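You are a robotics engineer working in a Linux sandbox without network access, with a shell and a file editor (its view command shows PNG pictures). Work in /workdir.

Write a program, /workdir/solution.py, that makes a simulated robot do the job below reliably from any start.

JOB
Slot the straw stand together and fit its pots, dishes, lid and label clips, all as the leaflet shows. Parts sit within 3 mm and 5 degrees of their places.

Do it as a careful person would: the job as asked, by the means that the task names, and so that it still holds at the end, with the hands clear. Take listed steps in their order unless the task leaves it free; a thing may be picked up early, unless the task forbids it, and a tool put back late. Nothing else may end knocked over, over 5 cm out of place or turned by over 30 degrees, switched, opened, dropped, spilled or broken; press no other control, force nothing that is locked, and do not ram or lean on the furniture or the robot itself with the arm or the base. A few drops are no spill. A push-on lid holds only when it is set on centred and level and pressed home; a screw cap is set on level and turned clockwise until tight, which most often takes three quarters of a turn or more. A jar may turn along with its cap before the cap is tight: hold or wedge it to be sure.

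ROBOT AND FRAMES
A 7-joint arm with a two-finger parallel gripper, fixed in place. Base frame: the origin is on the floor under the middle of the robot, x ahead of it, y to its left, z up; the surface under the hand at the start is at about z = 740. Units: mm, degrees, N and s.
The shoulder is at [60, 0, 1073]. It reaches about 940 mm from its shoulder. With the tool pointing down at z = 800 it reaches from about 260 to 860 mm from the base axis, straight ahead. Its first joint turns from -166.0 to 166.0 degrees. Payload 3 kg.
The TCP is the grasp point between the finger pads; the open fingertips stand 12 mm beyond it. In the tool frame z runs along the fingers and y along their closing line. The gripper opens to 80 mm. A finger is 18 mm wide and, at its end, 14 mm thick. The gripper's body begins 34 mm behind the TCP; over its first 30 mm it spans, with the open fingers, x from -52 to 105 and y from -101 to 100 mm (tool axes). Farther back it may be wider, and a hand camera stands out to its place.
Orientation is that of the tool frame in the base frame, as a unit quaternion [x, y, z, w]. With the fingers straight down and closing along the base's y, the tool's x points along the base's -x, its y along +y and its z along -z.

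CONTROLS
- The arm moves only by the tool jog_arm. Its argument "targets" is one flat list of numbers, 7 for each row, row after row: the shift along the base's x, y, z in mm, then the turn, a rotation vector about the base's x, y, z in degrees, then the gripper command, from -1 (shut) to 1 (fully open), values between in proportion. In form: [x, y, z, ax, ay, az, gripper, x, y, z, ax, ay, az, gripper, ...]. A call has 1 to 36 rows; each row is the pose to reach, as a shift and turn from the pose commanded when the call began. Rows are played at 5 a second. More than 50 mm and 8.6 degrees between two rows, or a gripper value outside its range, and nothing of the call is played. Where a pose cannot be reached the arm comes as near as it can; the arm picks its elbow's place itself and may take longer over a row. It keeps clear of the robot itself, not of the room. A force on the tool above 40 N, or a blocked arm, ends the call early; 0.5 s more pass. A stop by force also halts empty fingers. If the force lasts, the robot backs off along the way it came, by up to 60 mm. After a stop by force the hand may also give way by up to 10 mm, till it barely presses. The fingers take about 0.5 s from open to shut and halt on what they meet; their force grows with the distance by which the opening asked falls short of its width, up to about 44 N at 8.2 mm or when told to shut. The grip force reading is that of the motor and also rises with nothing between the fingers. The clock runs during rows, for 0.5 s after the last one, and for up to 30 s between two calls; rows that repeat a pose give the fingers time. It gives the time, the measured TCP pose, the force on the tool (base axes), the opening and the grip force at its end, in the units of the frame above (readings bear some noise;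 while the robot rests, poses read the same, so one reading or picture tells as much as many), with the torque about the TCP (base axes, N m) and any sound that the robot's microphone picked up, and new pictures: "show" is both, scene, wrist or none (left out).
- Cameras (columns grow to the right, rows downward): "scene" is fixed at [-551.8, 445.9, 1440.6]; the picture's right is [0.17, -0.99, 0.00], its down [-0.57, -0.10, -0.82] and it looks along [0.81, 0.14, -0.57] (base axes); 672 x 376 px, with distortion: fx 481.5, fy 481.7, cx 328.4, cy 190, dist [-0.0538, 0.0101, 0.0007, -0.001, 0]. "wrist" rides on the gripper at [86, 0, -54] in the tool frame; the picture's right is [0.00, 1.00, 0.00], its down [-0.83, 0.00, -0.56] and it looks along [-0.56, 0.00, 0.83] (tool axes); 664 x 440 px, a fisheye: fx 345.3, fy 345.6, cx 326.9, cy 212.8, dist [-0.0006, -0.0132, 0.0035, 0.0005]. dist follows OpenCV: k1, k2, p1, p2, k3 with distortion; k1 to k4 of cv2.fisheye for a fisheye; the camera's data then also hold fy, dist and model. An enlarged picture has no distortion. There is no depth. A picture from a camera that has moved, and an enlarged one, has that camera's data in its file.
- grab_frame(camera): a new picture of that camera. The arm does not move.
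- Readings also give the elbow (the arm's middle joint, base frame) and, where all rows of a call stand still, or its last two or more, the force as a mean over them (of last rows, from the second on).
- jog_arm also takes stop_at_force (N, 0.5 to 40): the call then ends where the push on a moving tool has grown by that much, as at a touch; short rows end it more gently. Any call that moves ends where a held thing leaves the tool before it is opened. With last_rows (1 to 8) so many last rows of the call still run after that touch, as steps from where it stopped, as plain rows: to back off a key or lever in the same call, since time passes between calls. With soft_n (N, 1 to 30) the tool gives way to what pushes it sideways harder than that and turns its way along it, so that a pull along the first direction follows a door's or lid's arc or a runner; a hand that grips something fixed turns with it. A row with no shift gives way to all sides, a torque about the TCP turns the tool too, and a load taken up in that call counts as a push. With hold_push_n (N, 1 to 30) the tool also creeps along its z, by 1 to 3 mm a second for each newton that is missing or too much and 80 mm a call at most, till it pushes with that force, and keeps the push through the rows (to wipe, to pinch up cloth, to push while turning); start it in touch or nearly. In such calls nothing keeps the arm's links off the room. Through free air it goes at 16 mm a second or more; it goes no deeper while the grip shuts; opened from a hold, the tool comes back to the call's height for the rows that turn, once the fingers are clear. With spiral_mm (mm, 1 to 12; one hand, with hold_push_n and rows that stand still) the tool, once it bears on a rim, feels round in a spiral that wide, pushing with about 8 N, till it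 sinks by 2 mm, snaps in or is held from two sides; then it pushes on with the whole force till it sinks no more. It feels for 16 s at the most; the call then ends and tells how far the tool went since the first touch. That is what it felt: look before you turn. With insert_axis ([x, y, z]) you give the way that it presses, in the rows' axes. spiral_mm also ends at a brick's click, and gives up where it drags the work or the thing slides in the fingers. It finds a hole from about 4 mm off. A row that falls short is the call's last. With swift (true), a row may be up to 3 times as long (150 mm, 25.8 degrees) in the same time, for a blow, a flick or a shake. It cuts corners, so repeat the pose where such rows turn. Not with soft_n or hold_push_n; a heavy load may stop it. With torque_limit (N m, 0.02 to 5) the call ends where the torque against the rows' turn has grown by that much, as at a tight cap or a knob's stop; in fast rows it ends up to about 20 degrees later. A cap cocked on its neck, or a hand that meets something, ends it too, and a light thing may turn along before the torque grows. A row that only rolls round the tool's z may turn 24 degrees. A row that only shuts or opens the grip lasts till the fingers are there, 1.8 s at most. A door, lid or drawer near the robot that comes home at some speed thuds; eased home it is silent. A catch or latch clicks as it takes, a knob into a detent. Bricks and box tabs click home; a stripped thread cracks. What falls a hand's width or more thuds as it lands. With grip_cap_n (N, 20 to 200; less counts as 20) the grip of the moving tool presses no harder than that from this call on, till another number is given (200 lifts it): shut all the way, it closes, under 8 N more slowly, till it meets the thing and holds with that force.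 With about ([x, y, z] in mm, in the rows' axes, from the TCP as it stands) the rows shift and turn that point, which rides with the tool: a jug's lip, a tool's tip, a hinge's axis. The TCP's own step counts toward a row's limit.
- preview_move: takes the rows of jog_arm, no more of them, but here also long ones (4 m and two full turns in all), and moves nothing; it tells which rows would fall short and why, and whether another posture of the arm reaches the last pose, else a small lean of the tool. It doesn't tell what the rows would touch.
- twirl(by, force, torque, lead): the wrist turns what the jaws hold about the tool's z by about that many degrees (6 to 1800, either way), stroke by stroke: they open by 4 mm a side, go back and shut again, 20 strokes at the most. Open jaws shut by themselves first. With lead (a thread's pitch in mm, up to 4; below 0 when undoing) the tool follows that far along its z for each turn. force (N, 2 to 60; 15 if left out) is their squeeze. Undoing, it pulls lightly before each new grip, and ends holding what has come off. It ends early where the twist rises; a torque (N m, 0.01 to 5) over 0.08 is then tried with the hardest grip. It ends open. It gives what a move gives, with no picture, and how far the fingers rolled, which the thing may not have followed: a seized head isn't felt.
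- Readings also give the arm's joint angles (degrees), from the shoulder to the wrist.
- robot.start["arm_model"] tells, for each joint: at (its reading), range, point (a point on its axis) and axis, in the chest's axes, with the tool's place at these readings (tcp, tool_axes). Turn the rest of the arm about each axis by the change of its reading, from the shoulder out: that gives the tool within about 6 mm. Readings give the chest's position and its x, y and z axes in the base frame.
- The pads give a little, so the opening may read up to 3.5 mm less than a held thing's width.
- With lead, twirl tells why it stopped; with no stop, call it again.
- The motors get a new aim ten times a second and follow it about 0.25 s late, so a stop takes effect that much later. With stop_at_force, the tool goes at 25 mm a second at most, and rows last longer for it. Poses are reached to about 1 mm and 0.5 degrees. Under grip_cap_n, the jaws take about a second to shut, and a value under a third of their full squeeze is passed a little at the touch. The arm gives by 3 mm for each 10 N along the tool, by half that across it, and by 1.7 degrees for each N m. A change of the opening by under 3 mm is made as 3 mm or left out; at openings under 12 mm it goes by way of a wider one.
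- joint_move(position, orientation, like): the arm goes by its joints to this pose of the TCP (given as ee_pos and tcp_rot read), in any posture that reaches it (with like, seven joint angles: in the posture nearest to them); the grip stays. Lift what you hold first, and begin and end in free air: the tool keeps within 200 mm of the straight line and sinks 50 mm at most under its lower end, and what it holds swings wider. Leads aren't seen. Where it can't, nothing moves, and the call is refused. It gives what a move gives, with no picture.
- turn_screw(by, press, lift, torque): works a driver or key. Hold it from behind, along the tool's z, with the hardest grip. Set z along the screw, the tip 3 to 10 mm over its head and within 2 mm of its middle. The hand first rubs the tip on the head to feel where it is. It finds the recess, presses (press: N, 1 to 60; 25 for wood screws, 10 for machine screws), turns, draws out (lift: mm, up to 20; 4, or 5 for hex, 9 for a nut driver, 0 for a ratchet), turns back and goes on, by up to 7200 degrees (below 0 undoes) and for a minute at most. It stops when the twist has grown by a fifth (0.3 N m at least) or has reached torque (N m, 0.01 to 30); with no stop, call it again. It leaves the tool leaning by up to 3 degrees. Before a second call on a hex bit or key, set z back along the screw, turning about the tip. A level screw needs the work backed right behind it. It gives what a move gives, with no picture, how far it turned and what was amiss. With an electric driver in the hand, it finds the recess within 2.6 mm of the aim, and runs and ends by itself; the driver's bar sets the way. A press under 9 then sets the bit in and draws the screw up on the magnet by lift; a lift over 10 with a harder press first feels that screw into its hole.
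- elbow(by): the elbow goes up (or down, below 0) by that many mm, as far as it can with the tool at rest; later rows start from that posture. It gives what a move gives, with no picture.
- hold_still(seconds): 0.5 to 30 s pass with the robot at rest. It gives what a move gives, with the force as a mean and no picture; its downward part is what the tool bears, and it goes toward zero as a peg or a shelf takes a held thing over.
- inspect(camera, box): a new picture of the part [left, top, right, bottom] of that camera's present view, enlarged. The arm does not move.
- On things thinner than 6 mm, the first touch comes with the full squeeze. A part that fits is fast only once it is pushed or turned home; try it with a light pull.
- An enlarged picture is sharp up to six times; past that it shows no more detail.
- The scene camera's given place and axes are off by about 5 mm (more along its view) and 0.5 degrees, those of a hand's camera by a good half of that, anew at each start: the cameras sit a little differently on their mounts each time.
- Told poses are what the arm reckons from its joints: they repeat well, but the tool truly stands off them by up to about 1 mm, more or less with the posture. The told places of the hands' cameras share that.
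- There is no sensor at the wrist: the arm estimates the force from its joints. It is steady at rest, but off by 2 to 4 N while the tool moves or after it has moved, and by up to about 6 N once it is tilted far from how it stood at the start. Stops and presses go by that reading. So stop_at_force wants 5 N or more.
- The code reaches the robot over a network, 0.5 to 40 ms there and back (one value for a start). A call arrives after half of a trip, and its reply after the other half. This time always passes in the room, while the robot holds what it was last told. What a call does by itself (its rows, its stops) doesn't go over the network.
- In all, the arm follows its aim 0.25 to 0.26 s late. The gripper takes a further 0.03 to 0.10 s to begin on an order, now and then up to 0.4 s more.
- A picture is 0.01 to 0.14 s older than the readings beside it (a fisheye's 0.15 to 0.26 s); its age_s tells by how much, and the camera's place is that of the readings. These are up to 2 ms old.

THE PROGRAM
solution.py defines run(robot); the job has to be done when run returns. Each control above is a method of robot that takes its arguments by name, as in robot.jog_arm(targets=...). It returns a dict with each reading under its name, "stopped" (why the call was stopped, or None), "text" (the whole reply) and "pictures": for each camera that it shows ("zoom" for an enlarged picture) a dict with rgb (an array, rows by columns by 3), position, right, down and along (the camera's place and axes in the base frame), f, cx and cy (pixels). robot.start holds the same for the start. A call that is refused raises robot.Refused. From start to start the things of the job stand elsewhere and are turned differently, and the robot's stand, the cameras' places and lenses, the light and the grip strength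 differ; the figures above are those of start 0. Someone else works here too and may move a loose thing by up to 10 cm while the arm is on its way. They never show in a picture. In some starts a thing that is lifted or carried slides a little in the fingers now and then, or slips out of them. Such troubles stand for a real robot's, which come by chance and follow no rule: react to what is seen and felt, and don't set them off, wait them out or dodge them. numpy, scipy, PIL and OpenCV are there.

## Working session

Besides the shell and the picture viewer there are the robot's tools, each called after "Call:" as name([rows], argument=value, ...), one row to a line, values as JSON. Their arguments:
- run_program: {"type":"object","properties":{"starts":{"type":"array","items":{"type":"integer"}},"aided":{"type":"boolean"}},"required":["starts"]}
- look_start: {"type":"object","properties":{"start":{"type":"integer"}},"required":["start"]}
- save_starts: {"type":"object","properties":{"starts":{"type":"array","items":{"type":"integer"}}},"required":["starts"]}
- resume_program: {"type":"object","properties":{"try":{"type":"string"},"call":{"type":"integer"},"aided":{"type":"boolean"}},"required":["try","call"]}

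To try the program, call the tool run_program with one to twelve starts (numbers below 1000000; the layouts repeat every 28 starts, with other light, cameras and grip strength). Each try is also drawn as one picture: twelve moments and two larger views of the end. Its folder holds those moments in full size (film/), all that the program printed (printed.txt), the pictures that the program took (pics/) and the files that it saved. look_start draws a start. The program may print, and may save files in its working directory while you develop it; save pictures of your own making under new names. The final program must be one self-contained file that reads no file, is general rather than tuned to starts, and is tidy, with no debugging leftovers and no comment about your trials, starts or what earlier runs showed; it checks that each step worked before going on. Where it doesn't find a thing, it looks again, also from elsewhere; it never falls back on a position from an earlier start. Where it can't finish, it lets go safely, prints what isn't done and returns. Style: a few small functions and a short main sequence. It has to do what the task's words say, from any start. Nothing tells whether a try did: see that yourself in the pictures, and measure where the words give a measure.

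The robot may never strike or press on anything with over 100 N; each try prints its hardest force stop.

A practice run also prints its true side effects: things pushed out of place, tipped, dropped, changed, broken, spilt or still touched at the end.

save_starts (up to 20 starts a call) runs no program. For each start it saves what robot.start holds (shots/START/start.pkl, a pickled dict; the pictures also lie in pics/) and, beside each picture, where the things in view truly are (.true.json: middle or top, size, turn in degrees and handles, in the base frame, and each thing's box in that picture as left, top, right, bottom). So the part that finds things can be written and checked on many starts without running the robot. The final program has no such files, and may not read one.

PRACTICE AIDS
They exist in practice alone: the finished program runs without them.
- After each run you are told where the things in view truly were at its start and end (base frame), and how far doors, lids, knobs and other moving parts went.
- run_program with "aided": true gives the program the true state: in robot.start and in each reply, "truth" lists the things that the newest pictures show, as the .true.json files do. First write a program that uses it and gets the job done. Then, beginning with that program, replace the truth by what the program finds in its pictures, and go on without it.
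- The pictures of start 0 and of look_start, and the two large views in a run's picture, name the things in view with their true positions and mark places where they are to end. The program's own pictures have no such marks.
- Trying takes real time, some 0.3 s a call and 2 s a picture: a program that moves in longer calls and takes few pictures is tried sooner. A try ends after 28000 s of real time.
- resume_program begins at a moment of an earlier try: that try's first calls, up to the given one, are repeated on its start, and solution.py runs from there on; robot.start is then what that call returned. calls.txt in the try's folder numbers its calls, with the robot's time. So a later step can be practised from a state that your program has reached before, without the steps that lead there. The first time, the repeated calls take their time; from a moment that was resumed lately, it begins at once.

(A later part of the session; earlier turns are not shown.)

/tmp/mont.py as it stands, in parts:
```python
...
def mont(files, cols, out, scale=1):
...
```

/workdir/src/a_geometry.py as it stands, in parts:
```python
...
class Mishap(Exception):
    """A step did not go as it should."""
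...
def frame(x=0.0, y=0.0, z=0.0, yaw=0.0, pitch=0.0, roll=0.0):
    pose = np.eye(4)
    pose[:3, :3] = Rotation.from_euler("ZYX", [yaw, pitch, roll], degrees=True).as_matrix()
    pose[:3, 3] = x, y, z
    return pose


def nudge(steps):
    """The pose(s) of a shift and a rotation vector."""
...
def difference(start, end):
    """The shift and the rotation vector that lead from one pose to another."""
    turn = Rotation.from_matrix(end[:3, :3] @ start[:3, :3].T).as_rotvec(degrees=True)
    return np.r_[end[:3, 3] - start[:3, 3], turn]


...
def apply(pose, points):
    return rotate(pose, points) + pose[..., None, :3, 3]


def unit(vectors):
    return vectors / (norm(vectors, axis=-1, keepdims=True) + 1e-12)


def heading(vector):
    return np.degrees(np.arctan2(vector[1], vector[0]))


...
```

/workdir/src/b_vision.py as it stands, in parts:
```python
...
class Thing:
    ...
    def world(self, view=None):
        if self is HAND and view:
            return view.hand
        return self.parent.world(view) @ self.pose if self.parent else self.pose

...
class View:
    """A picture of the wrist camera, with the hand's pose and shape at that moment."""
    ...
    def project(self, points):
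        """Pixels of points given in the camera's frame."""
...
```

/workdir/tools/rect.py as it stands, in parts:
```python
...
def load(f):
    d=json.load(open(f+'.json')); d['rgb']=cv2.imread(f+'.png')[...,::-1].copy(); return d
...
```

```bash
cd /workdir && cat src/b_vision.py && for f in load.py dbg.py mont.py devlib.py e4.py t1.py t4.py; do echo "#### $f"; cat tools/$f; done
```

```text
# ---------------------------------------------------------------- pictures and model fitting

LENS = frame(86.2, 0, -54.1) @ frame(pitch=-34.2) @ frame(yaw=90)  # the wrist camera in the tool's frame
CAMERA_BODY = Shape([box((72, 106), (-15, 15), (-48, -85)), box((20, 90), (-6, 6), (-68, -100))])


class Thing:
    """A shape with a pose, which is relative to its parent: another thing, or the room."""

    def __init__(self, name, shape=None, colour=None, pose=None, parent=None):
        self.name, self.shape, self.colour, self.pose, self.parent = name, shape, colour, pose, parent

    def world(self, view=None):
        if self is HAND and view:
            return view.hand
        return self.parent.world(view) @ self.pose if self.parent else self.pose

    def attach(self, parent):
        self.pose, self.parent = inv(parent.world()) @ self.world() if parent else self.world(), parent

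    def rides_on(self, other):
        return self is other or bool(self.parent and self.parent.rides_on(other))


HAND = Thing("hand", pose=np.eye(4))
CAMERA = Thing("camera", pose=LENS, parent=HAND)


class View:
    """A picture of the wrist camera, with the hand's pose and shape at that moment."""

    def __init__(self, picture, gap):
        told = np.eye(4)
        told[:3] = np.array([picture[key] for key in ("right", "down", "along", "position")]).T
        self.hand, self.fingers = told @ inv(LENS), hand_shape(gap)
        self.focal = np.array([picture["f"], picture.get("fy", picture["f"])])
        self.centre = np.array([picture["cx"], picture["cy"]])
        self.fisheye = picture["dist"] if picture.get("model") == "fisheye" else None
        self.rgb = cv2.GaussianBlur(picture["rgb"].astype(np.float32), (0, 0), 0.8)

    def project(self, points):
        """Pixels of points given in the camera's frame."""
        if self.fisheye is None:
            return self.centre + self.focal * points[..., :2] / np.maximum(points[..., 2:], 1e-3)
        side = np.hypot(points[..., :1], points[..., 1:2]) + 1e-9
        angle = np.arctan2(side, points[..., 2:])
        bent = angle * np.polyval([*self.fisheye[::-1], 1], angle ** 2)
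        return self.centre + self.focal * points[..., :2] * bent / side

    def placing(self, thing):
        """The thing's pose in the camera's frame."""
        return inv(CAMERA.world(self)) @ thing.world(self)

    def inside(self, pixels, margin=3):
        height, width = self.rgb.shape[:2]
        return (pixels >= margin).all(-1) & (pixels < (width - margin, height - margin)).all(-1)

    def hidden(self, points, things):
        """Which points, given in the camera's frame, lie behind the hand or one of the things."""
        hidden = np.zeros(len(points), bool)
        for shape, thing in [(self.fingers, HAND)] + [(t.shape, t) for t in things]:
            back = inv(self.placing(thing))
            hidden |= shape.hides(back[:3, 3], apply(back, points))
        return hidden


def sample(image, pixels):
    flat = pixels.astype(np.float32).reshape(len(pixels), -1, 2)
    found = cv2.remap(image, flat, None, cv2.INTER_LINEAR, borderMode=cv2.BORDER_REPLICATE)
    return found.reshape(*pixels.shape[:-1], -1)


def visible_edges(view, thing, things):
    """Points and directions of the thing's edges that the view should show, in the thing's frame."""
    placing = view.placing(thing)
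    point, along, first, second = np.swapaxes(thing.shape.edges, 0, 1)
    ray = unit(point - inv(placing)[:3, 3])
    facing = np.array([(first * ray).sum(1), (second * ray).sum(1)]) < 0
    bend = (first * second).sum(1, keepdims=True)
    outline = facing[0] != facing[1]
    keep = outline | (facing.all(0) & (bend[:, 0] < 0.85))
    keep &= view.inside(view.project(apply(placing, point))) & (abs((along * ray).sum(1)) < 0.97)
    outward = unit(first + second)
    keep[keep] = ~view.hidden(apply(placing, (point + 0.3 * outward)[keep]), things)
    grazing = unit(np.cross(along, ray))
    grazing *= np.sign((grazing * outward).sum(1, keepdims=True))
    rounding = np.where(outline[:, None], grazing, outward) - (first + second) / (1 + bend)
    return (point + thing.shape.bevel * rounding)[keep], along[keep]


Match = namedtuple("Match", "view thing points pixels normals scale found")


def match_edges(view, thing, points, along, reach):
    """Finds the picture's edge next to each model point, within about reach mm."""
    placing = view.placing(thing)
    seen = apply(placing, points)
    pixels = view.project(seen)
    tangents = unit(view.project(apply(placing, points + along)) - pixels)
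    normals = tangents[:, ::-1] * (1, -1)
    scale = norm(view.project(seen + unit(np.cross(seen, rotate(placing, along)))) - pixels, axis=1)
    width = np.clip(reach * scale, 1.5, 25)[:, None]
    steps = np.arange(-int(2 * width.max()) - 3, int(2 * width.max()) + 4)
    lines = pixels[:, None] + steps[:, None] * normals[:, None]
    profile = np.mean([sample(view.rgb, lines + k * tangents[:, None]) for k in (-2, 0, 2)], 0)
    slope = norm(np.gradient(profile, axis=1), axis=2) / (profile.mean((1, 2))[:, None] + 25)
    left, here, right = slope[:, :-2], slope[:, 1:-1], slope[:, 2:]
    peak = (here >= left) & (here > right) & (here > 0.02)
    merit = peak * np.sqrt(here) * np.exp(-0.5 * (steps[1:-1] / width) ** 2) * (abs(steps[1:-1]) <= 2 * width)
    best = np.arange(len(points)), merit.argmax(1)
    offset = steps[1:-1][best[1]] + 0.5 * (left - right)[best] / np.minimum((left - 2 * here + right)[best], -1e-9)
    found = merit[best] > 0
    return Match(view, thing, points, pixels + (offset * found)[:, None] * normals, normals, scale, found)


def misses(match):
    """How far, in mm, each model point is from its edge in the picture."""
    pixels = match.view.project(apply(match.view.placing(match.thing), match.points))
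    return ((pixels - match.pixels) * match.normals).sum(1) / match.scale


def fit(shown, freedom, views, things, reaches=(3, 2, 1.2, 0.8, 0.5, 0.4)):
    """Adjusts poses until the edges of the shown things lie on those in the views.

    freedom maps a thing to (pivot, spread): it may shift and turn about the pivot, a frame of
    its own, by about spread. Returns the share of the expected edge points that were seen."""
    starts = {thing: thing.pose for thing in freedom}

    def place(steps):
        for (thing, (pivot, spread)), step in zip(freedom.items(), steps.reshape(-1, 6)):
            thing.pose = starts[thing] @ pivot @ nudge(step * spread) @ inv(pivot)

    def residuals(steps):
        place(steps)
        return np.concatenate([misses(match) for match in matches])

    steps = np.zeros(6 * len(freedom))
    for turn, reach in enumerate(reaches):
        if turn % 2 == 0:
            edges = [(v, t, *visible_edges(v, t, things)) for v in views for t in shown]
        matches = [match_edges(*edge, reach) for edge in edges if len(edge[2])]
        if not matches:
            return 0.0
        found = np.concatenate([match.found for match in matches])
        noise = np.hypot(0.12, 0.4 / np.concatenate([match.scale for match in matches]))
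        miss = residuals(steps)
        slopes = np.array([residuals(steps + 0.01 * axis) - miss for axis in np.eye(len(steps))]).T / 0.01
        change = np.zeros_like(steps)
        for _ in range(6):
            left = (miss + slopes @ change) / np.maximum(0.6 * reach, 1.5 * noise)
            weighted = slopes.T * found / (3 * noise * (1 + left ** 2)) ** 2
            change = -np.linalg.solve(weighted @ slopes + np.eye(len(steps)), weighted @ miss + steps)
        steps = steps + change
        miss = residuals(steps)
    return float((found & (abs(miss) < 3 * noise)).sum() / max(len(found), 20))
#### load.py
import glob, sys, pickle, time
sys.path.insert(0, '/workdir/tools')
from mont import mont
for _f in sorted(glob.glob('/workdir/src/*.py')) + ['/workdir/tools/dbg.py']:
    exec(compile(open(_f).read(), _f, 'exec'))
np.set_printoptions(precision=2, suppress=True, linewidth=200)
#### dbg.py
def draw(view, shown, things, up=1, reach=0.5):
    im = np.clip(view.rgb * (150 / np.median(view.rgb)), 0, 255).astype(np.uint8)[..., ::-1].copy()
    if up != 1: im = cv2.resize(im, None, fx=up, fy=up, interpolation=cv2.INTER_CUBIC)
    for t in shown:
        p, a = visible_edges(view, t, things)
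        if not len(p): continue
        m = match_edges(view, t, p, a, reach); e = misses(m)
        px = view.project(apply(view.placing(t), p))
        ok = m.found & (abs(e) < 3 * np.hypot(0.12, 0.4 / m.scale))
        for q, o, f in zip(px, ok, m.found):
            cv2.circle(im, tuple(int(round(16 * ((v + .5) * up - .5))) for v in q), 20, (255, 0, 0) if o else (0, 0, 255) if f else (255, 0, 255), -1, cv2.LINE_AA, 4)
    return im
#### mont.py
import sys, cv2, numpy as np
def mont(files, cols, out, scale=1):
    ims=[cv2.imread(f) if isinstance(f,str) else f for f in files]
    h=max(i.shape[0] for i in ims); w=max(i.shape[1] for i in ims)
    rows=(len(ims)+cols-1)//cols
    M=np.zeros((rows*h,cols*w,3),np.uint8)
    for k,i in enumerate(ims):
        M[k//cols*h:k//cols*h+i.shape[0],k%cols*w:k%cols*w+i.shape[1]]=i
    if scale!=1: M=cv2.resize(M,None,fx=scale,fy=scale,interpolation=cv2.INTER_AREA if scale<1 else cv2.INTER_CUBIC)
    cv2.imwrite(out,M)
if __name__=='__main__':
    mont(sys.argv[3:],int(sys.argv[2]),sys.argv[1])
#### devlib.py
import numpy as np, pickle
from scipy.spatial.transform import Rotation as Rot
DOWN = np.diag([-1., 1., -1.])
def rz(a): return Rot.from_euler('z', a, degrees=True).as_matrix()
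def down(yaw, pitch=0): return rz(yaw) @ Rot.from_euler('y', pitch, degrees=True).as_matrix() @ DOWN
class Arm:
    def __init__(s, robot):
        s.r = robot; s.last = robot.start; s.g = 1.0
        s.p = np.array(s.last['ee_pos'], float); s.R = Rot.from_quat(s.last['tcp_rot']).as_matrix()
    def go(s, p=None, R=None, g=None, step=45, hold=1, **kw):
        p = s.p if p is None else np.array(p, float); R = s.R if R is None else R
        if g is not None: s.g = g
        d = p - s.p; rv = Rot.from_matrix(R @ s.R.T).as_rotvec(degrees=True)
        n = int(max(1, np.ceil(np.linalg.norm(d) / step), np.ceil(np.linalg.norm(rv) / 8)))
        rows = [[*(d * k / n), *(rv * k / n), s.g] for k in range(1, n + 1)]
        rows += [rows[-1]] * hold
        s.last = s.r.jog_arm(targets=[float(v) for r in rows for v in r], **kw)
        s.p, s.R = p, R
        if s.last['stopped']:
            print('STOP', s.last['stopped'])
            s.p = np.array(s.last['ee_pos'], float); s.R = Rot.from_quat(s.last['tcp_rot']).as_matrix()
        return s.last
    def cam_at(s, target, yaw, dist, pitch=0, **kw):
        R = down(yaw, pitch)
        c = np.array(target) - dist * (R @ np.array([-0.563, 0, 0.8265]))
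        return s.go(c - R @ np.array([86., 0, -54]), R, **kw)
#### e4.py
def polar(a, r, b, z, rel, pitch=0, **kw):
    p = a.p - [60, 0, 0]; r0 = np.hypot(p[0], p[1]); b0 = np.degrees(np.arctan2(p[1], p[0])); z0 = p[2]
    if not hasattr(a, 'rel'): a.rel, a.pitch = -b0, 0
    n = int(np.ceil(max(abs(r - r0) / 30, abs(b - b0) / 2.8, abs(z - z0) / 30, (abs(rel - a.rel + b - b0) + abs(pitch - a.pitch)) / 8, 1)))
    P = []
    for t in np.arange(1, n + 1) / n:
        bb = b0 + (b - b0) * t; rr = r0 + (r - r0) * t
        P.append((np.array([60 + rr * np.cos(np.radians(bb)), rr * np.sin(np.radians(bb)), z0 + (z - z0) * t]), down(bb + a.rel + (rel - a.rel) * t, a.pitch + (pitch - a.pitch) * t)))
    P += [P[-1]] * 2
    for i in range(0, len(P), 36):
        rows = [[*(p - a.p), *Rot.from_matrix(R @ a.R.T).as_rotvec(degrees=True), a.g] for p, R in P[i:i + 36]]
        a.last = a.r.jog_arm(targets=[float(v) for r in rows for v in r], **(kw if i + 36 >= len(P) else {}))
        a.p, a.R = P[i:i + 36][-1]
        if a.last['stopped']: print(a.last['stopped'])
    a.rel, a.pitch = rel, pitch
    return a.last
def run(robot):
    a = Arm(robot); log = {'start': robot.start, 'survey': [], 'calib': []}
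    T = {t['name']: t for t in robot.start['truth']}
    c = np.array(T['stand base']['centre']); b = np.degrees(np.arctan2(c[1], c[0] - 60)); r = np.hypot(c[1], c[0] - 60)
    for d in (50, 30, 10, -10, -30, -50):
        log['survey'].append(polar(a, 600, b + d, 1120, 90, 20, show='wrist'))
    for rel, z in ((180, 1000), (180, 880), (90, 880), (0, 880), (-90, 880)):
        m = polar(a, r, b, z, rel, 0)
        log['calib'].append((m, robot.inspect(camera='wrist', box=[112, 5, 542, 435])))
    log['full'] = robot.inspect(camera='wrist', box=[0, 0, 664, 440])
    pickle.dump(log, open('log.pkl', 'wb'))
#### t1.py
exec(open('tools/load.py').read())
ims=[]
for f in sorted(glob.glob('runs/007*/log.pkl')):
    L=pickle.load(open(f,'rb'))
    T={t['name']:t for t in L['start']['truth']}
    b=T['stand base']
    base=Thing('base',base_shape(),pose=frame(*b['centre'][:2],740,b['yaw'])); p0=base.pose
    views=[View(z['pictures']['zoom'],80) for m,z in L['calib']]
    CAMERA.pose=LENS
    t=time.time()
    fr={base:(np.eye(4),[5,5,1,.1,.1,3]),CAMERA:(np.eye(4),[3,3,3,.4,.4,.4])}
    s=fit([base],fr,views,[base],(6,5,4,3,2,1.2,.8,.5,.4,.4))
    print(f,round(s,2),'base',difference(p0,base.pose),'cam',difference(LENS,CAMERA.pose),round(time.time()-t,1))
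    p1=base.pose
    for v in views:
        base.pose=p1
        s=fit([base],{base:(np.eye(4),[5,5,3,.1,.1,3])},[v],[base],(1,.8,.5,.4))
        print('     ',round(s,2),difference(p1,base.pose)[[0,1,2,5]],end='')
    print()
    ims.append(draw(views[2],[base],[base]))
mont(ims[:3],3,'pics/m1.png')
for m,z in L['calib']:
    for t in z['truth']:
        if t['name']=='leaflet': print(t)
print([t for t in L['full']['truth'] if t['name']=='leaflet'])
#### t4.py
exec(open('tools/load.py').read())
SH={'stand base':(base_shape(),0,740),'cross panel':(panel_shape(),90,748),'low slotted board':(board_shape(36,18.5),0,748),'medium slotted board':(board_shape(66,33.5),0,748),'tall slotted board':(board_shape(120,45.5),0,748),
 'green straw pot':(tub_shape(52,100,8,2.4,2,1.0),0,740),'yellow straw pot':(tub_shape(52,100,8,2.4,2,1.0),0,740),'sugar dish':(tub_shape(36,46,6,2.7,2,0.2),0,740),'dish lid':(lid_shape(),0,740),'green label clip':(clip_shape(),0,740),'yellow label clip':(clip_shape(),0,740),'panel rest':(rest_shape(),0,740),'board rest':(rest_shape(),0,740)}
def truth_things(L):
    T={}
    for m in [L['start']]+L['survey']:
        for t in m['truth']: T[(t['name'],tuple(t['centre']))]=t
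    return [Thing(t['name'],SH[t['name']][0],pose=frame(*t['centre'][:2],SH[t['name']][2],t['yaw']+SH[t['name']][1])) for t in T.values() if t['name'] in SH]
if __name__=='__main__':
  import matplotlib; matplotlib.use('Agg'); import matplotlib.pyplot as plt
  fig,ax=plt.subplots(1,2,figsize=(16,8))
  col={'stand base':'orange','cross panel':'brown','low slotted board':'tan','medium slotted board':'tan','tall slotted board':'tan','green straw pot':'g','yellow straw pot':'y','sugar dish':'c','dish lid':'r','green label clip':'lime','yellow label clip':'gold','panel rest':'k','board rest':'k'}
  rng=np.random.default_rng(0)
  for f in sorted(glob.glob('runs/007*/log.pkl')):
    L=pickle.load(open(f,'rb')); th=truth_things(L)
    for m in L['survey'][1:5]:
        v=View(m['pictures']['wrist'],80)
        g=np.median(v.rgb[20:280,100:400].reshape(-1,3),0)
        for t in th:
            P=np.vstack([rng.dirichlet(np.ones(len(s))*.5,12)@s for s in t.shape.solids]); P=P[rng.permutation(len(P))[:25]]
            q=apply(v.placing(t),P); px=v.project(q); ok=v.inside(px)&~v.hidden(q,[o for o in th if o is not t])
            if not ok.any(): continue
            c=np.log((sample(v.rgb,px[ok][:,None])[:,0]+3)/(g+3))
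            ax[0].scatter(c[:,0]-c[:,1],c[:,2]-c[:,1],c=col[t.name],s=3); ax[1].scatter(c[:,0]-c[:,2],c[:,1],c=col[t.name],s=3)
    print(f,g)
  ax[0].grid();ax[1].grid();plt.tight_layout();plt.savefig('pics/m2.png',dpi=90)
```

View /workdir/start0/pics/000_scene.png

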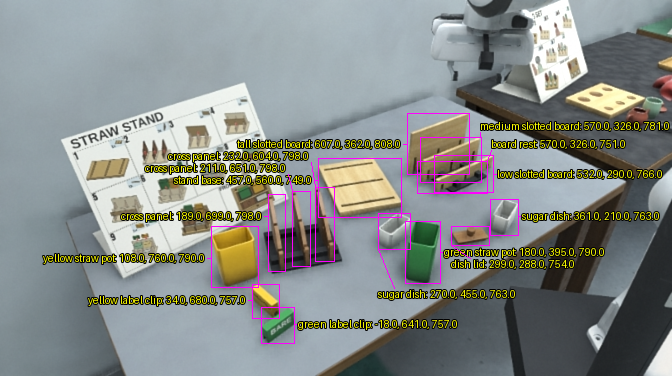

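```bash
cd /workdir && ls pics; python3 -c "
import pickle,numpy as np
L=pickle.load(open('runs/007_start0/log.pkl','rb'))
s=L['start']
for k,v in s.items():
    if k not in('pictures','truth','text'): print(k,v)
for t in s['truth']: print(t)
print(L['survey'][0]['text'])
"; cat runs/007_start0/calls.txt | head -8 | cut -c1-200
```

```text
m1.png
m2.png
m3.png
stopped None
time_s 0.0
ee_pos [443.2, 310.9, 1062.7]
tcp_rot [0.0, 1.0, -0.001, 0.0]
contact_force [0.0, 0.0, 0.0]
moment [0.0, 0.0, 0.0]
finger_gap 79.9
grip_force 0.0
joint angles [39.0, -8.6, 0.1, 129.8, 0.0, 58.9, 39.1]
elbow [86.9, 21.9, 1398.0]
chest position [0.1, -0.1, 1073.0]
chest axes [[1.0, -0.0002, 0.0], [0.0002, 1.0, 0.0], [0.0, 0.0, 1.0]]
arm_model {'at': [39.02, -8.61, 0.06, 129.76, -0.03, 58.89, 39.05], 'range': [[-164.0, 164.0], [-99.0, 99.0], [-164.0, 164.0], [6.0, 174.0], [-164.0, 164.0], [-33.0, 179.0], [-209.0, 119.0]], 'point': [[60.0, 0.0, 0.0], [60.0, 0.0, 0.0], [23.2, -29.8, 312.4], [86.6, 21.6, 324.8], [374.8, 255.7, 196.8], [374.8, 255.7, 196.8], [443.1, 311.1, 89.7]], 'axis': [[0.0, 0.0, 1.0], [-0.6296, 0.777, 0.0], [-0.1163, -0.0942, 0.9887], [-0.6303, 0.7763, -0.0001], [0.6644, 0.5394, -0.5173], [-0.6305, 0.7762, -0.0006], [-0.0001, -0.0009, -1.0]], 'slides': [False, False, False, False, False, False, False], 'tcp': [443.1, 311.0, -10.3], 'tool_axes': [[-1.0, -0.0006, 0.0001], [-0.0006, 1.0, -0.0009], [-0.0001, -0.0009, -1.0]]}
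{'name': 'stand base', 'centre': [457.0, 560.0, 749.0], 'size': [216.0, 156.0, 18.0], 'yaw': -155.0, 'tilt': 0, 'foot_top_z': [740.0, 758.0]}
{'name': 'cross panel', 'centre': [189.0, 699.0, 798.0], 'size': [8.0, 134.0, 100.0], 'yaw': -66.0, 'tilt': 0, 'foot_top_z': [748.0, 848.0]}
{'name': 'low slotted board', 'centre': [532.0, 290.0, 766.0], 'size': [204.0, 8.0, 36.0], 'yaw': -46.0, 'tilt': 0, 'foot_top_z': [748.0, 784.0]}
{'name': 'cross panel', 'centre': [211.0, 651.0, 798.0], 'size': [8.0, 134.0, 100.0], 'yaw': -66.0, 'tilt': 0, 'foot_top_z': [748.0, 848.0]}
{'name': 'medium slotted board', 'centre': [570.0, 326.0, 781.0], 'size': [204.0, 8.0, 66.0], 'yaw': -46.0, 'tilt': 0, 'foot_top_z': [748.0, 814.0]}
{'name': 'cross panel', 'centre': [232.0, 604.0, 798.0], 'size': [8.0, 134.0, 100.0], 'yaw': -66.0, 'tilt': 0, 'foot_top_z': [748.0, 848.0]}
{'name': 'tall slotted board', 'centre': [607.0, 362.0, 808.0], 'size': [204.0, 8.0, 120.0], 'yaw': -46.0, 'tilt': 0, 'foot_top_z': [748.0, 868.0]}
{'name': 'green straw pot', 'centre': [180.0, 395.0, 790.0], 'size': [74.0, 52.0, 100.0], 'yaw': -9.0, 'tilt': 0, 'foot_top_z': [740.0, 840.0]}
{'name': 'sugar dish', 'centre': [361.0, 210.0, 763.0], 'size': [74.0, 36.0, 46.0], 'yaw': 155.0, 'tilt': 0, 'foot_top_z': [740.0, 786.0]}
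{'name': 'green label clip', 'centre': [-18.0, 641.0, 757.0], 'size': [62.0, 15.0, 34.0], 'yaw': 144.0, 'tilt': 0, 'foot_top_z': [740.0, 774.0]}
{'name': 'yellow straw pot', 'centre': [108.0, 760.0, 790.0], 'size': [74.0, 52.0, 100.0], 'yaw': 125.0, 'tilt': 0, 'foot_top_z': [740.0, 840.0]}
{'name': 'sugar dish', 'centre': [270.0, 455.0, 763.0], 'size': [74.0, 36.0, 46.0], 'yaw': -32.0, 'tilt': 0, 'foot_top_z': [740.0, 786.0]}
{'name': 'yellow label clip', 'centre': [34.0, 680.0, 757.0], 'size': [62.0, 15.0, 34.0], 'yaw': -126.0, 'tilt': 0, 'foot_top_z': [740.0, 774.0]}
{'name': 'dish lid', 'centre': [299.0, 288.0, 754.0], 'size': [74.0, 36.0, 29.0], 'yaw': -68.0, 'tilt': 0, 'foot_top_z': [740.0, 769.0]}
{'name': 'board rest', 'centre': [570.0, 326.0, 751.0], 'size': [130.0, 150.0, 22.0], 'yaw': -46.0, 'tilt': 0, 'foot_top_z': [740.0, 762.0]}
time_s: 6.3
ee_pos: [-92.1, 580.4, 1120.0]
tcp_rot: [0.977, 0.125, 0.171, -0.022]
contact_force: [0.8, -1.5, -0.1]
mean force: [0.46, -1.44, -0.31]
moment: [0.1, -0.14, 0.0]
finger_gap: 79.9
grip_force: 0.1
joint angles: [74.1, 10.8, 39.6, 100.9, -27.4, 75.8, -73.2]
elbow: [43.0, 131.1, 1372.1]
joints allow a turn about the tool's z of: [190.0, -150.0]
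chest position: [0.1, -0.1, 1073.0]
chest axes: [[1.0, 0.0, 0.0], [0.0, 1.0, 0.0], [0.0, 0.0, 1.0]]
1 6.3 s jog_arm
2 8.9 s jog_arm
3 11.4 s jog_arm
4 13.9 s jog_arm
5 16.4 s jog_arm
6 19.0 s jog_arm
7 23.9 s jog_arm
8 23.9 s inspect
```

```bash
cd /workdir && cat > tools/t5.py <<'EOF'
exec(open('tools/load.py').read())
import json
for f in sorted(glob.glob('runs/007*/log.pkl'))[:4]:
    L=pickle.load(open(f,'rb'))
    for m,z in L['calib']:
        v=View(z['pictures']['zoom'],80)
        P=np.eye(4);P[:3,:3]=Rotation.from_quat(m['tcp_rot']).as_matrix();P[:3,3]=m['ee_pos']
        print(difference(P,v.hand),m['joint angles'])
    print()
names=set()
for s in range(20):
    T={}
    for f in glob.glob(f'shots/{s}/pics/*.true.json'):
        J=json.load(open(f)); J=J if isinstance(J,list) else J.get('things',J)
        for t in J: T[(t['name'],tuple(t['centre']))]=t
    print(s,len(T),[ (t['centre'],t['size'],t['yaw'],t['tilt']) for t in T.values() if t['name']=='leaflet'])
    names|={t['name'] for t in T.values()}
print(names)
for f in sorted(glob.glob('runs/007*/log.pkl')):
    L=pickle.load(open(f,'rb'))
    print(f,[t for m in L['survey'] for t in m['truth'] if t['name']=='leaflet'][:1])
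EOF
python3 tools/t5.py; tail -30 runs/007_start0/printed.txt; ls runs/007_start0 runs/007_start0/pics
```

```text
[ 0.23  0.58 -0.06  0.05 -0.09  0.03] [37.9, 29.4, 20.6, 89.7, -11.3, 62.9, -173.6]
[ 0.62  0.47  0.04  0.08 -0.05  0.11] [39.9, 38.2, 17.4, 94.1, -14.0, 49.9, -171.9]
[ 0.13  0.51 -0.16 -0.01 -0.01  0.04] [53.2, 36.8, 1.7, 94.1, -1.3, 49.4, -89.4]
[-0.02  0.86 -0.07  0.05 -0.03  0.02] [66.6, 37.5, -13.9, 94.5, 11.2, 49.2, -6.8]
[ 0.37  0.8   0.07 -0.01 -0.    0.03] [80.6, 41.3, -30.9, 93.8, 25.6, 51.9, 75.4]

[ 0.3  -0.16 -0.09  0.04  0.06 -0.07] [30.2, 22.7, 13.2, 98.8, -5.9, 59.5, -176.3]
[ 0.47 -0.54  0.1   0.03  0.05 -0.09] [32.0, 32.2, 10.7, 102.8, -8.0, 45.9, -175.0]
[ 0.5  -0.31  0.11  0.09 -0.02  0.05] [46.0, 31.6, -4.6, 103.4, 3.6, 45.1, -92.5]
[ 0.57 -0.53  0.03  0.05  0.08 -0.  ] [60.2, 33.6, -20.4, 102.7, 15.1, 46.5, -9.3]
[ 0.21 -0.49 -0.15  0.08  0.08  0.01] [74.2, 38.0, -36.6, 102.2, 29.1, 49.5, 72.3]

[ 0.13  0.52 -0.09  0.02 -0.03 -0.02] [43.6, 29.1, -1.9, 88.1, 1.0, 62.8, -180.5]
[ 0.4   0.65 -0.09  0.03 -0.02 -0.03] [44.1, 37.9, -2.5, 92.4, 1.9, 49.7, -181.0]
[ 0.04  0.49  0.2  -0.02  0.03  0.01] [57.7, 39.7, -18.9, 91.8, 15.4, 51.1, -98.7]
[-0.16  0.87 -0.1   0.    0.02  0.16] [70.1, 43.8, -34.4, 91.3, 28.9, 53.8, -16.3]
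[-0.41  0.65 -0.01 -0.04 -0.02 -0.  ] [79.7, 50.4, -48.1, 90.1, 42.1, 58.7, 67.2]

[-0.09  0.52  0.08 -0.03  0.02 -0.09] [46.6, 16.3, 0.9, 107.5, 0.0, 56.1, -180.0]
[-0.02  0.57  0.03  0.02  0.02 -0.1 ] [48.3, 26.6, -0.8, 111.7, 0.6, 41.6, -180.3]
[ 0.11  0.74 -0.08 -0.02 -0.09 -0.07] [63.8, 27.7, -17.0, 111.3, 11.5, 42.6, -97.4]
[-0.04  0.37  0.22 -0.05 -0.03 -0.04] [78.4, 31.3, -32.8, 110.7, 23.6, 44.9, -15.2]
[-0.13  0.41  0.18 -0.05 -0.08 -0.04] [91.7, 38.1, -48.1, 109.6, 37.4, 49.2, 66.6]

0 15 []
1 14 []
2 15 []
3 15 []
4 14 []
5 15 []
6 15 []
7 15 []
8 15 []
9 14 []
10 14 []
11 16 []
12 15 []
13 16 []
14 14 []
15 15 []
16 15 []
17 14 []
18 15 []
19 15 []
{'yellow straw pot', 'yellow label clip', 'dish lid', 'green label clip', 'sugar dish', 'green straw pot', 'board rest', 'medium slotted board', 'tall slotted board', 'cross panel', 'panel rest', 'stand base', 'low slotted board'}
runs/007_start0/log.pkl []
runs/007_start1/log.pkl []
runs/007_start14/log.pkl []
runs/007_start16/log.pkl []
runs/007_start18/log.pkl []
runs/007_start2/log.pkl [{'name': 'leaflet', 'centre': [454.0, 821.0, 873.0], 'size': [420.0, 193.0, 265.0], 'yaw': -41.0, 'tilt': 0, 'foot_top_z': [740.0, 1005.0]}]
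runs/007_start7/log.pkl []
runs/007_start9/log.pkl []
runs/007_start0:
calls.txt
film
film.png
log.pkl
pics
printed.txt
solution.py

runs/007_start0/pics:
000_scene.json
000_scene.png
000_wrist.json
000_wrist.png
001_wrist.json
001_wrist.png
003_wrist.json
003_wrist.png
004_wrist.json
004_wrist.png
006_wrist.json
006_wrist.png
007_wrist.json
007_wrist.png
009_wrist.json
009_wrist.png
012_zoom.json
012_zoom.png
014_zoom.json
014_zoom.png
017_zoom.json
017_zoom.png
019_zoom.json
019_zoom.png
022_zoom.json
022_zoom.png
023_zoom.json
023_zoom.png
```

```bash
cd /workdir && python3 -c "
import json,glob
for f in ['runs/007_start0/pics/000_wrist.json','runs/007_start0/pics/012_zoom.json','runs/007_start0/pics/023_zoom.json']: print(open(f).read().replace('\n','').replace('  ',''))
import pickle
L=pickle.load(open('runs/007_start0/log.pkl','rb'))
print(L['full']['text'],L['full']['pictures']['zoom']['rgb'].shape, L['calib'][0][1]['text'])
print(open('runs/004_start0/solution.py').read()[-2000:])
"
```

```text
{"position": [357.1, 311.3, 1116.8], "right": [-0.0014, 1.0, -0.0007], "down": [0.8265, 0.0015, 0.563], "along": [0.563, 0.0002, -0.8265], "f": 345.3, "cx": 326.9, "cy": 212.8, "fy": 345.6, "dist": [-0.0006, -0.0132, 0.0035, 0.0005], "model": "fisheye", "age_s": 0.223}
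{"position": [506.6, 631.8, 1054.3], "right": [0.8186, -0.5743, 0.0025], "down": [-0.4763, -0.6767, 0.5615], "along": [-0.3208, -0.4609, -0.8275], "f": 377.7, "cx": 331.6, "cy": 316.2, "age_s": 0.212}
{"position": [386.6, 610.2, 933.8], "right": [0.5785, 0.8157, 0.0043], "down": [0.6728, -0.4802, 0.5627], "along": [0.461, -0.3226, -0.8266], "f": 154.8, "cx": 331.8, "cy": 331.8, "age_s": 0.204}
0.45 times; it has an f, cx and cy of its own (664, 664, 3) 1.09 times; it has an f, cx and cy of its own
 Arm(robot)
    T = {}
    for t in robot.start['truth']: T.setdefault(t['name'], []).append(t)
    n = [0]
    def view(name, tgt, yaw, dist, pitch, halves):
        a.go([a.p[0], a.p[1], max(a.p[2], 1000)])
        R = down(yaw, pitch)
        c = np.array(tgt) - dist * (R @ np.array([-0.563, 0, 0.8265])); p = c - R @ np.array([86., 0, -54])
        a.go([p[0], p[1], max(p[2], 1000)], R)
        a.go(p, R, show='wrist', hold=2); n[0] += 1
        print(n[0], name, a.last['ee_pos'], a.last['joint angles'])
        for off, h in halves:
            zoom_at(robot, a, np.array(tgt) + off, h); n[0] += 1
    b = T['stand base'][0]; c = np.array(b['centre']) + [0, 0, 9]; R = rz(b['yaw'])
    view('base', c, 115, 260, 34.3, [(0, 130), (R @ [0, 60, 0], 30), (R @ [0, -60, 0], 30), (R @ [88, 60, 0], 30), (R @ [-88, -60, 0], 30)])
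    view('base', c, 25, 260, 0, [(0, 130), (R @ [0, 60, 0], 30), (R @ [88, -60, 0], 30)])
    p = T['cross panel'][2]; c = np.array(p['centre']); R = rz(p['yaw'])
    view('panel', c, 114, 300, -20, [(0, 100), (R @ [0, 55, 30], 35), (R @ [0, -5, 0], 35), (R @ [0, -55, -25], 35)])
    p = T['cross panel'][1]; c = np.array(p['centre'])
    view('panel top', c, 24, 280, 30, [(0, 120), (R @ [0, 55, 40], 35)])
    p = T['low slotted board'][0]; c = np.array(p['centre']); R = rz(p['yaw'])
    view('low', c, 44, 300, -20, [(0, 130), (R @ [0, 0, 0], 35), (R @ [85, 0, 0], 35)])
    p = T['medium slotted board'][0]; c = np.array(p['centre'])
    view('boards', c, -46, 300, 0, [(0, 130)])
    view('boards', c, 44, 300, 30, [(0, 130)])
    for name in ('green straw pot', 'sugar dish', 'dish lid', 'green label clip', 'yellow label clip'):
        p = T[name][0]; c = np.array(p['centre'])
        rad = np.degrees(np.arctan2(c[1], c[0]))
        for k in (0, 90):
            y = (p['yaw'] + k - rad + 90) % 180 - 90 + rad
            view(name, c, y, 290, -15, [(0, 80 if 'pot' in name else 50)])
        view(name, c, y, 240, 34, [(0, 70 if 'pot' in name else 50)])
```

```bash
cd /workdir && cat > src/d_arm.py <<'EOF'


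# ---------------------------------------------------------------- the arm

SHOULDER = np.array([60.0, 0.0, 1073.0])
DOWN = frame(pitch=180)


def raised(pose, height):
    return frame(z=height) @ pose


def to_polar(pose):
    """Radius, bearing and height of the tool, its turn from the bearing, and two angles of lean."""
    offset = pose[:3, 3] - SHOULDER
    _, _, sine, cosine = Rotation.from_matrix((pose @ DOWN)[:3, :3]).as_quat()
    yaw = np.degrees(2 * np.arctan2(sine, cosine))
    lean = difference(DOWN, frame(yaw=-yaw) @ pose)[3:5]
    return np.r_[norm(offset[:2]), heading(offset), pose[2, 3], (yaw - heading(offset) + 135) % 360 - 135, lean]


def from_polar(radius, bearing, height, turn, lean_x=0.0, lean_y=0.0):
    place = frame(*SHOULDER[:2], height, bearing) @ frame(radius, yaw=turn)
    return place @ nudge([0, 0, 0, lean_x, lean_y, 0]) @ DOWN


def within_reach(pose):
    """Whether the arm gets the tool there with its elbow up and its wrist clear of its limits."""
    tool, forearm = pose[:3, 2], unit(pose[:3, 3] - SHOULDER)
    across = unit(np.cross(UP, forearm))
    for _ in range(4):
        offset = unit(forearm - (forearm @ tool) * tool)
        wrist = pose[:3, 3] - SHOULDER - 207 * tool - 88 * offset
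        stretch = norm(wrist)
        dip = np.arccos(min((stretch ** 2 + 393 ** 2 - 327 ** 2) / (2 * stretch * 393), 1)) + np.radians(12)
        forearm = Rotation.from_rotvec(dip * unit(np.cross(UP, wrist))).apply(unit(wrist))
    roll = np.degrees(np.arctan2(offset @ pose[:3, 1], -offset @ pose[:3, 0]))
    bent = np.cross(forearm, tool) @ across > 0.1
    return 260 < stretch < 712 and bent and not 105 < roll < 165


def leg(start, end):
    """Poses on a way round the arm's base from one polar place to another."""
    change = end - start
    length = norm([change[0], change[2], np.radians(change[1]) * max(start[0], end[0])])
    turn = abs(change[1] + change[3]) + norm(change[4:])
    count = int(max(length / 40, turn / 7.5)) + 1
    return [from_polar(*(start + change * share)) for share in np.arange(1, count + 1) / count]


class Arm:
    """Moves the hand and takes pictures; HAND.pose follows it."""

    def __init__(self, robot):
        self.robot, self.opening = robot, 80.0
        self.bias = np.eye(4)
        self.read(robot.start)
        self.wide = self.view(robot.start["pictures"]["wrist"])

    def read(self, reply):
        self.reply, self.gap = reply, reply["finger_gap"]
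        self.told = frame(*reply["ee_pos"])
        self.told[:3, :3] = Rotation.from_quat(reply["tcp_rot"]).as_matrix()
        HAND.pose = self.told @ self.bias

    def view(self, picture):
        view = View(picture, self.gap)
        self.bias, HAND.pose = inv(self.told) @ view.hand, view.hand
        return view

    def look(self, points=None):
        """The wrist camera's whole picture, or an enlarged one of these points."""
        if points is None:
            return self.view(self.robot.grab_frame(camera="wrist")["pictures"]["wrist"])
        pixels = self.wide.project(apply(inv(CAMERA.world()), points))
        half = np.clip(np.ptp(pixels, axis=0).max() / 2 + 25, 60, 200)
        middle = np.clip((pixels.min(0) + pixels.max(0)) / 2, half, np.array(self.wide.rgb.shape[1::-1]) - half)
        corners = [int(value) for value in (*(middle - half), *(middle + half))]
        return self.view(self.robot.inspect(camera="wrist", box=corners)["pictures"]["zoom"])

    def follow(self, poses, **options):
        """Moves through the poses; tells why the move was stopped, if it was."""
        for first in range(0, len(poses), 22):
            rows = [[*difference(HAND.pose, pose), self.opening / 40 - 1] for pose in poses[first:first + 22]]
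            self.read(self.robot.jog_arm(targets=np.ravel(rows).tolist(), **options))
            if self.reply["stopped"]:
                return self.reply["stopped"]
        return None

    def line(self, goal, step=25.0, **options):
        """Moves straight to the goal."""
        change = difference(HAND.pose, goal)
        count = int(max(norm(change[:3]) / step, norm(change[3:]) / 5)) + 1
        pivot = frame(*HAND.pose[:3, 3])
        poses = [pivot @ nudge(change * k / count) @ inv(pivot) @ HAND.pose for k in range(1, count + 1)]
        return self.follow(poses + [goal], **options)

    def travel(self, goal, floor):
        """Goes up till the tool is at floor or higher, across, and down to the goal."""
        stops = [to_polar(HAND.pose), to_polar(goal)]
        stops[1:1] = [np.r_[stop[:2], max(stop[2], floor), stop[3:]] for stop in stops]
        if abs(stops[0][1] - stops[-1][1]) > 12 or abs(stops[0][3] - stops[-1][3]) > 25:
            stops[2:2] = [np.r_[np.clip(stop[0], 480, 640), stop[1:4], np.clip(stop[4:], -20, 20)] for stop in stops[1:3]]
        poses = []
        for start, end in zip(stops, stops[1:]):
            if norm(end - start) > 0.5:
                poses += leg(start, end) + [from_polar(*end)]
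        stopped = self.follow(poses + [goal])
        if stopped:
            raise Mishap(f"the move was stopped: {stopped}")

    def grip(self, opening):
        """Drives the fingers to this opening, on the spot."""
        self.opening = float(np.clip(opening, 0, 80))
        self.follow([HAND.pose] * 3)
EOF
cat > tools/x1.py <<'EOF'
# physical test: grips
import pickle
def show(arm, tag):
    r = arm.reply
    print(tag, 't', r['time_s'], 'pos', np.round(HAND.pose[:3,3],1), 'F', r['contact_force'], 'gap', r['finger_gap'], r['grip_force'], 'stop', r['stopped'], 'j', r['joint angles'], [l for l in r['text'].split('\n') if 'sound' in l or 'heard' in l])
def run(robot):
    arm = Arm(robot)
    T = {}
    for t in robot.start['truth']: T.setdefault(t['name'], []).append(t)
    def tr(name):
        r = robot.grab_frame(camera='scene')
        print('   ', [(t['centre'], t['yaw'], t['tilt']) for t in r['truth'] if t['name'] == name])
    for name, k, z, tilt, shut, force in (('sugar dish', 0, 46 + 12 - 10, 0, 30, 48), ('sugar dish', 1, 46 + 12 - 11, -15, 30, 44), ('green straw pot', 0, 100 + 12 - 14, 0, 30, 48)):
        t = T[name][k]
        P = frame(*t['centre'][:2], 740, t['yaw'])
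        G = [P @ frame(0, 0, z, yaw) @ frame(pitch=tilt) @ DOWN for yaw in (90, -90)]
        G = min(G, key=lambda g: abs(to_polar(g)[3] - 45))
        print(name, within_reach(G), to_polar(G))
        arm.opening = shut
        arm.travel(raised(G, 30), 920); show(arm, 'hover')
        arm.line(G, 8, stop_at_force=8); show(arm, 'in')
        arm.grip(force); show(arm, 'gripped')
        arm.line(raised(G, 60)); show(arm, 'lifted'); tr(name)
        arm.look()
        arm.travel(raised(frame(*G[:3, 3], 40) @ inv(frame(*G[:3, 3])) @ G, 150), 920); show(arm, 'turned'); tr(name)
        arm.travel(raised(G, 15), 920)
        arm.line(raised(G, -3), 5, stop_at_force=8); show(arm, 'down')
        arm.grip(shut); show(arm, 'released')
        arm.line(raised(G, 100)); tr(name)
EOF
cat > tools/mk.sh <<'EOF'
#!/bin/bash
cd /workdir; cat src/*.py "$@" > solution.py; python3 -m py_compile solution.py
EOF
chmod +x tools/mk.sh; tools/mk.sh tools/x1.py
```

```text
(no output)
```

Call:
run_program(starts=[0], aided=true)

```text
start 0: the program crashed; ended at 40 s after 22 calls; force stops 1, the hardest at 40 N; side effects: stand green pot is still touched; picture: runs/008_start0/film.png
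truly, at the start (base frame, mm): stand base middle [457.0, 560.0, 749.0], turned -155.0 degrees; cross panel middle [189.0, 699.0, 798.0], turned -66.0 degrees; low slotted board middle [532.0, 290.0, 766.0], turned -46.0 degrees; cross panel middle [211.0, 651.0, 798.0], turned -66.0 degrees; medium slotted board middle [570.0, 326.0, 781.0], turned -46.0 degrees; cross panel middle [232.0, 604.0, 798.0], turned -66.0 degrees; tall slotted board middle [607.0, 362.0, 808.0], turned -46.0 degrees; green straw pot middle [180.0, 395.0, 790.0], turned -9.0 degrees; sugar dish middle [361.0, 210.0, 763.0], turned 155.0 degrees; green label clip middle [-18.0, 641.0, 757.0], turned 144.0 degrees; yellow straw pot middle [108.0, 760.0, 790.0], turned 125.0 degrees; sugar dish middle [270.0, 455.0, 763.0], turned -32.0 degrees; yellow label clip middle [34.0, 680.0, 757.0], turned -126.0 degrees; dish lid middle [299.0, 288.0, 754.0], turned -68.0 degrees; board rest middle [570.0, 326.0, 751.0], turned -46.0 degrees
truly, at the end (base frame, mm): stand base middle [457.0, 560.0, 749.0], turned -155.0 degrees; cross panel middle [189.0, 699.0, 798.0], turned -66.0 degrees; low slotted board middle [532.0, 290.0, 766.0], turned -46.0 degrees; cross panel middle [211.0, 651.0, 798.0], turned -66.0 degrees; medium slotted board middle [570.0, 326.0, 781.0], turned -46.0 degrees; cross panel middle [232.0, 604.0, 798.0], turned -66.0 degrees; tall slotted board middle [607.0, 362.0, 808.0], turned -46.0 degrees; green straw pot middle [180.0, 394.0, 790.0], turned -9.0 degrees; sugar dish middle [362.0, 209.0, 763.0], turned 155.0 degrees; green label clip middle [-18.0, 641.0, 757.0], turned 144.0 degrees; yellow straw pot middle [108.0, 760.0, 790.0], turned 125.0 degrees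; sugar dish middle [270.0, 455.0, 763.0], turned -32.0 degrees; yellow label clip middle [34.0, 680.0, 757.0], turned -126.0 degrees; dish lid middle [299.0, 288.0, 754.0], turned -68.0 degrees; panel rest middle [211.0, 651.0, 751.0], turned 24.0 degrees; board rest middle [570.0, 326.0, 751.0], turned -46.0 degrees
-1.4, -2.1, 162.2, -0.3, 19.1, -30.0] []
    [([362.0, 209.0, 824.0], 155.0, 0), ([270.0, 455.0, 763.0], -32.0, 0)]
turned t 17.9 pos [360.6 210.3 937.5] F [0.6, -0.1, -1.3] gap 42.2 0.0 stop None j [37.8, -18.2, -3.1, 160.7, -2.0, 37.5, -68.2] []
    [([361.0, 210.0, 913.0], -165.0, 0), ([270.0, 455.0, 763.0], -32.0, 0)]
down t 24.0 pos [362.  209.4 787.8] F [-0.2, -1.3, 1.4] gap 42.2 0.1 stop stopped in row 5: the force on the tool changed by as much as was asked; the commanded pose now lies on the row's line, as far along as the tool got j [38.9, 12.2, -3.0, 160.2, 4.9, 7.8, -33.6] []
released t 25.3 pos [362.  209.5 787.7] F [0.0, -1.1, 0.6] gap 29.2 0.0 stop None j [38.9, 12.2, -3.0, 160.2, 5.0, 7.8, -33.6] []
    [([362.0, 209.0, 763.0], 155.0, 0), ([270.0, 455.0, 763.0], -32.0, 0)]
sugar dish False [ 5.01123737e+02  6.52248594e+01  7.87000000e+02 -7.22485943e+00
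  4.78495983e-16 -1.50000000e+01]
hover t 31.4 pos [270.2 455.1 817.3] F [0.0, -0.3, 1.1] gap 29.2 0.1 stop None j [62.3, 19.5, -0.7, 144.6, -22.6, 1.1, 26.0] []
in t 32.4 pos [269.5 455.7 816.9] F [-0.1, -1.1, 2.8] gap 29.2 0.2 stop stopped in row 2: the force on the tool changed by as much as was asked; the commanded pose now lies on the row's line, as far along as the tool got j [62.1, 19.6, -0.4, 144.5, -22.5, 1.3, 25.9] []
gripped t 33.8 pos [270.5 455.4 817. ] F [0.8, -1.2, 1.7] gap 44.2 0.2 stop None j [62.0, 19.6, -0.4, 144.4, -22.6, 1.3, 25.9] []
lifted t 34.9 pos [270.5 455.  845.9] F [-0.3, -1.3, -0.1] gap 44.2 0.1 stop None j [58.8, 14.5, 3.3, 145.8, -20.3, 5.0, 24.2] []
    [([362.0, 209.0, 763.0], 155.0, 0), ([270.0, 455.0, 763.0], -32.0, 0)]
turned t 37.7 pos [269.5 455.1 937.7] F [0.5, -1.5, -2.0] gap 44.2 0.0 stop None j [49.1, 0.2, 16.0, 144.6, 20.7, 23.6, -51.2] []
    [([362.0, 209.0, 763.0], 155.0, 0), ([270.0, 455.0, 763.0], -32.0, 0)]
Traceback (most recent call last):
  File "solution.py", line 466, in run
    arm.travel(raised(G, 15), 920)
    ~~~~~~~~~~^^^^^^^^^^^^^^^^^^^^
  File "solution.py", line 435, in travel
    raise Mishap(f"the move was stopped: {stopped}")
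<run_path>.Mishap: the move was stopped: stopped in row 12: the force on the tool passed its limit at 40 N (the readings are from after the stop); the commanded pose is now the measured one
```

```bash
cd /workdir && cat runs/008_start0/printed.txt | head -12; ls runs/008_start0/pics; python3 -c "
import sys; sys.path.insert(0,'tools')
from mont import mont; import glob
mont(sorted(glob.glob('runs/008_start0/pics/*_wrist.png'))[1:],2,'pics/m1.png')"
```

```text
sugar dish True [3.67016348e+02 3.49024956e+01 7.88000000e+02 3.00975044e+01
 1.75978729e-32 3.16719397e-31]
hover t 4.3 pos [359.8 209.8 817.9] F [0.5, -1.4, 0.9] gap 30.3 0.1 stop None j [37.4, 5.2, -2.2, 161.7, 0.7, 13.1, -30.6] []
in t 6.3 pos [361.1 210.4 787.9] F [0.5, -0.6, 0.7] gap 30.3 0.1 stop None j [36.6, 12.2, -1.3, 160.3, 1.8, 7.6, -31.4] []
gripped t 12.2 pos [361.1 210.4 787.9] F [0.5, -0.6, 0.7] gap 42.2 0.1 stop None j [36.7, 12.2, -1.3, 160.3, 1.8, 7.6, -31.4] []
lifted t 13.5 pos [361.  209.4 848.3] F [1.2, -1.1, -1.5] gap 42.2 0.0 stop None j [36.8, -1.4, -2.1, 162.2, -0.3, 19.1, -30.0] []
    [([362.0, 209.0, 824.0], 155.0, 0), ([270.0, 455.0, 763.0], -32.0, 0)]
turned t 17.9 pos [360.6 210.3 937.5] F [0.6, -0.1, -1.3] gap 42.2 0.0 stop None j [37.8, -18.2, -3.1, 160.7, -2.0, 37.5, -68.2] []
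    [([361.0, 210.0, 913.0], -165.0, 0), ([270.0, 455.0, 763.0], -32.0, 0)]
down t 24.0 pos [362.  209.4 787.8] F [-0.2, -1.3, 1.4] gap 42.2 0.1 stop stopped in row 5: the force on the tool changed by as much as was asked; the commanded pose now lies on the row's line, as far along as the tool got j [38.9, 12.2, -3.0, 160.2, 4.9, 7.8, -33.6] []
released t 25.3 pos [362.  209.5 787.7] F [0.0, -1.1, 0.6] gap 29.2 0.0 stop None j [38.9, 12.2, -3.0, 160.2, 5.0, 7.8, -33.6] []
    [([362.0, 209.0, 763.0], 155.0, 0), ([270.0, 455.0, 763.0], -32.0, 0)]
000_scene.json
000_scene.png
000_wrist.json
000_wrist.png
007_scene.json
007_scene.png
008_wrist.json
008_wrist.png
010_scene.json
010_scene.png
016_scene.json
016_scene.png
022_scene.json
022_scene.png
023_wrist.json
023_wrist.png
025_scene.json
025_scene.png
```

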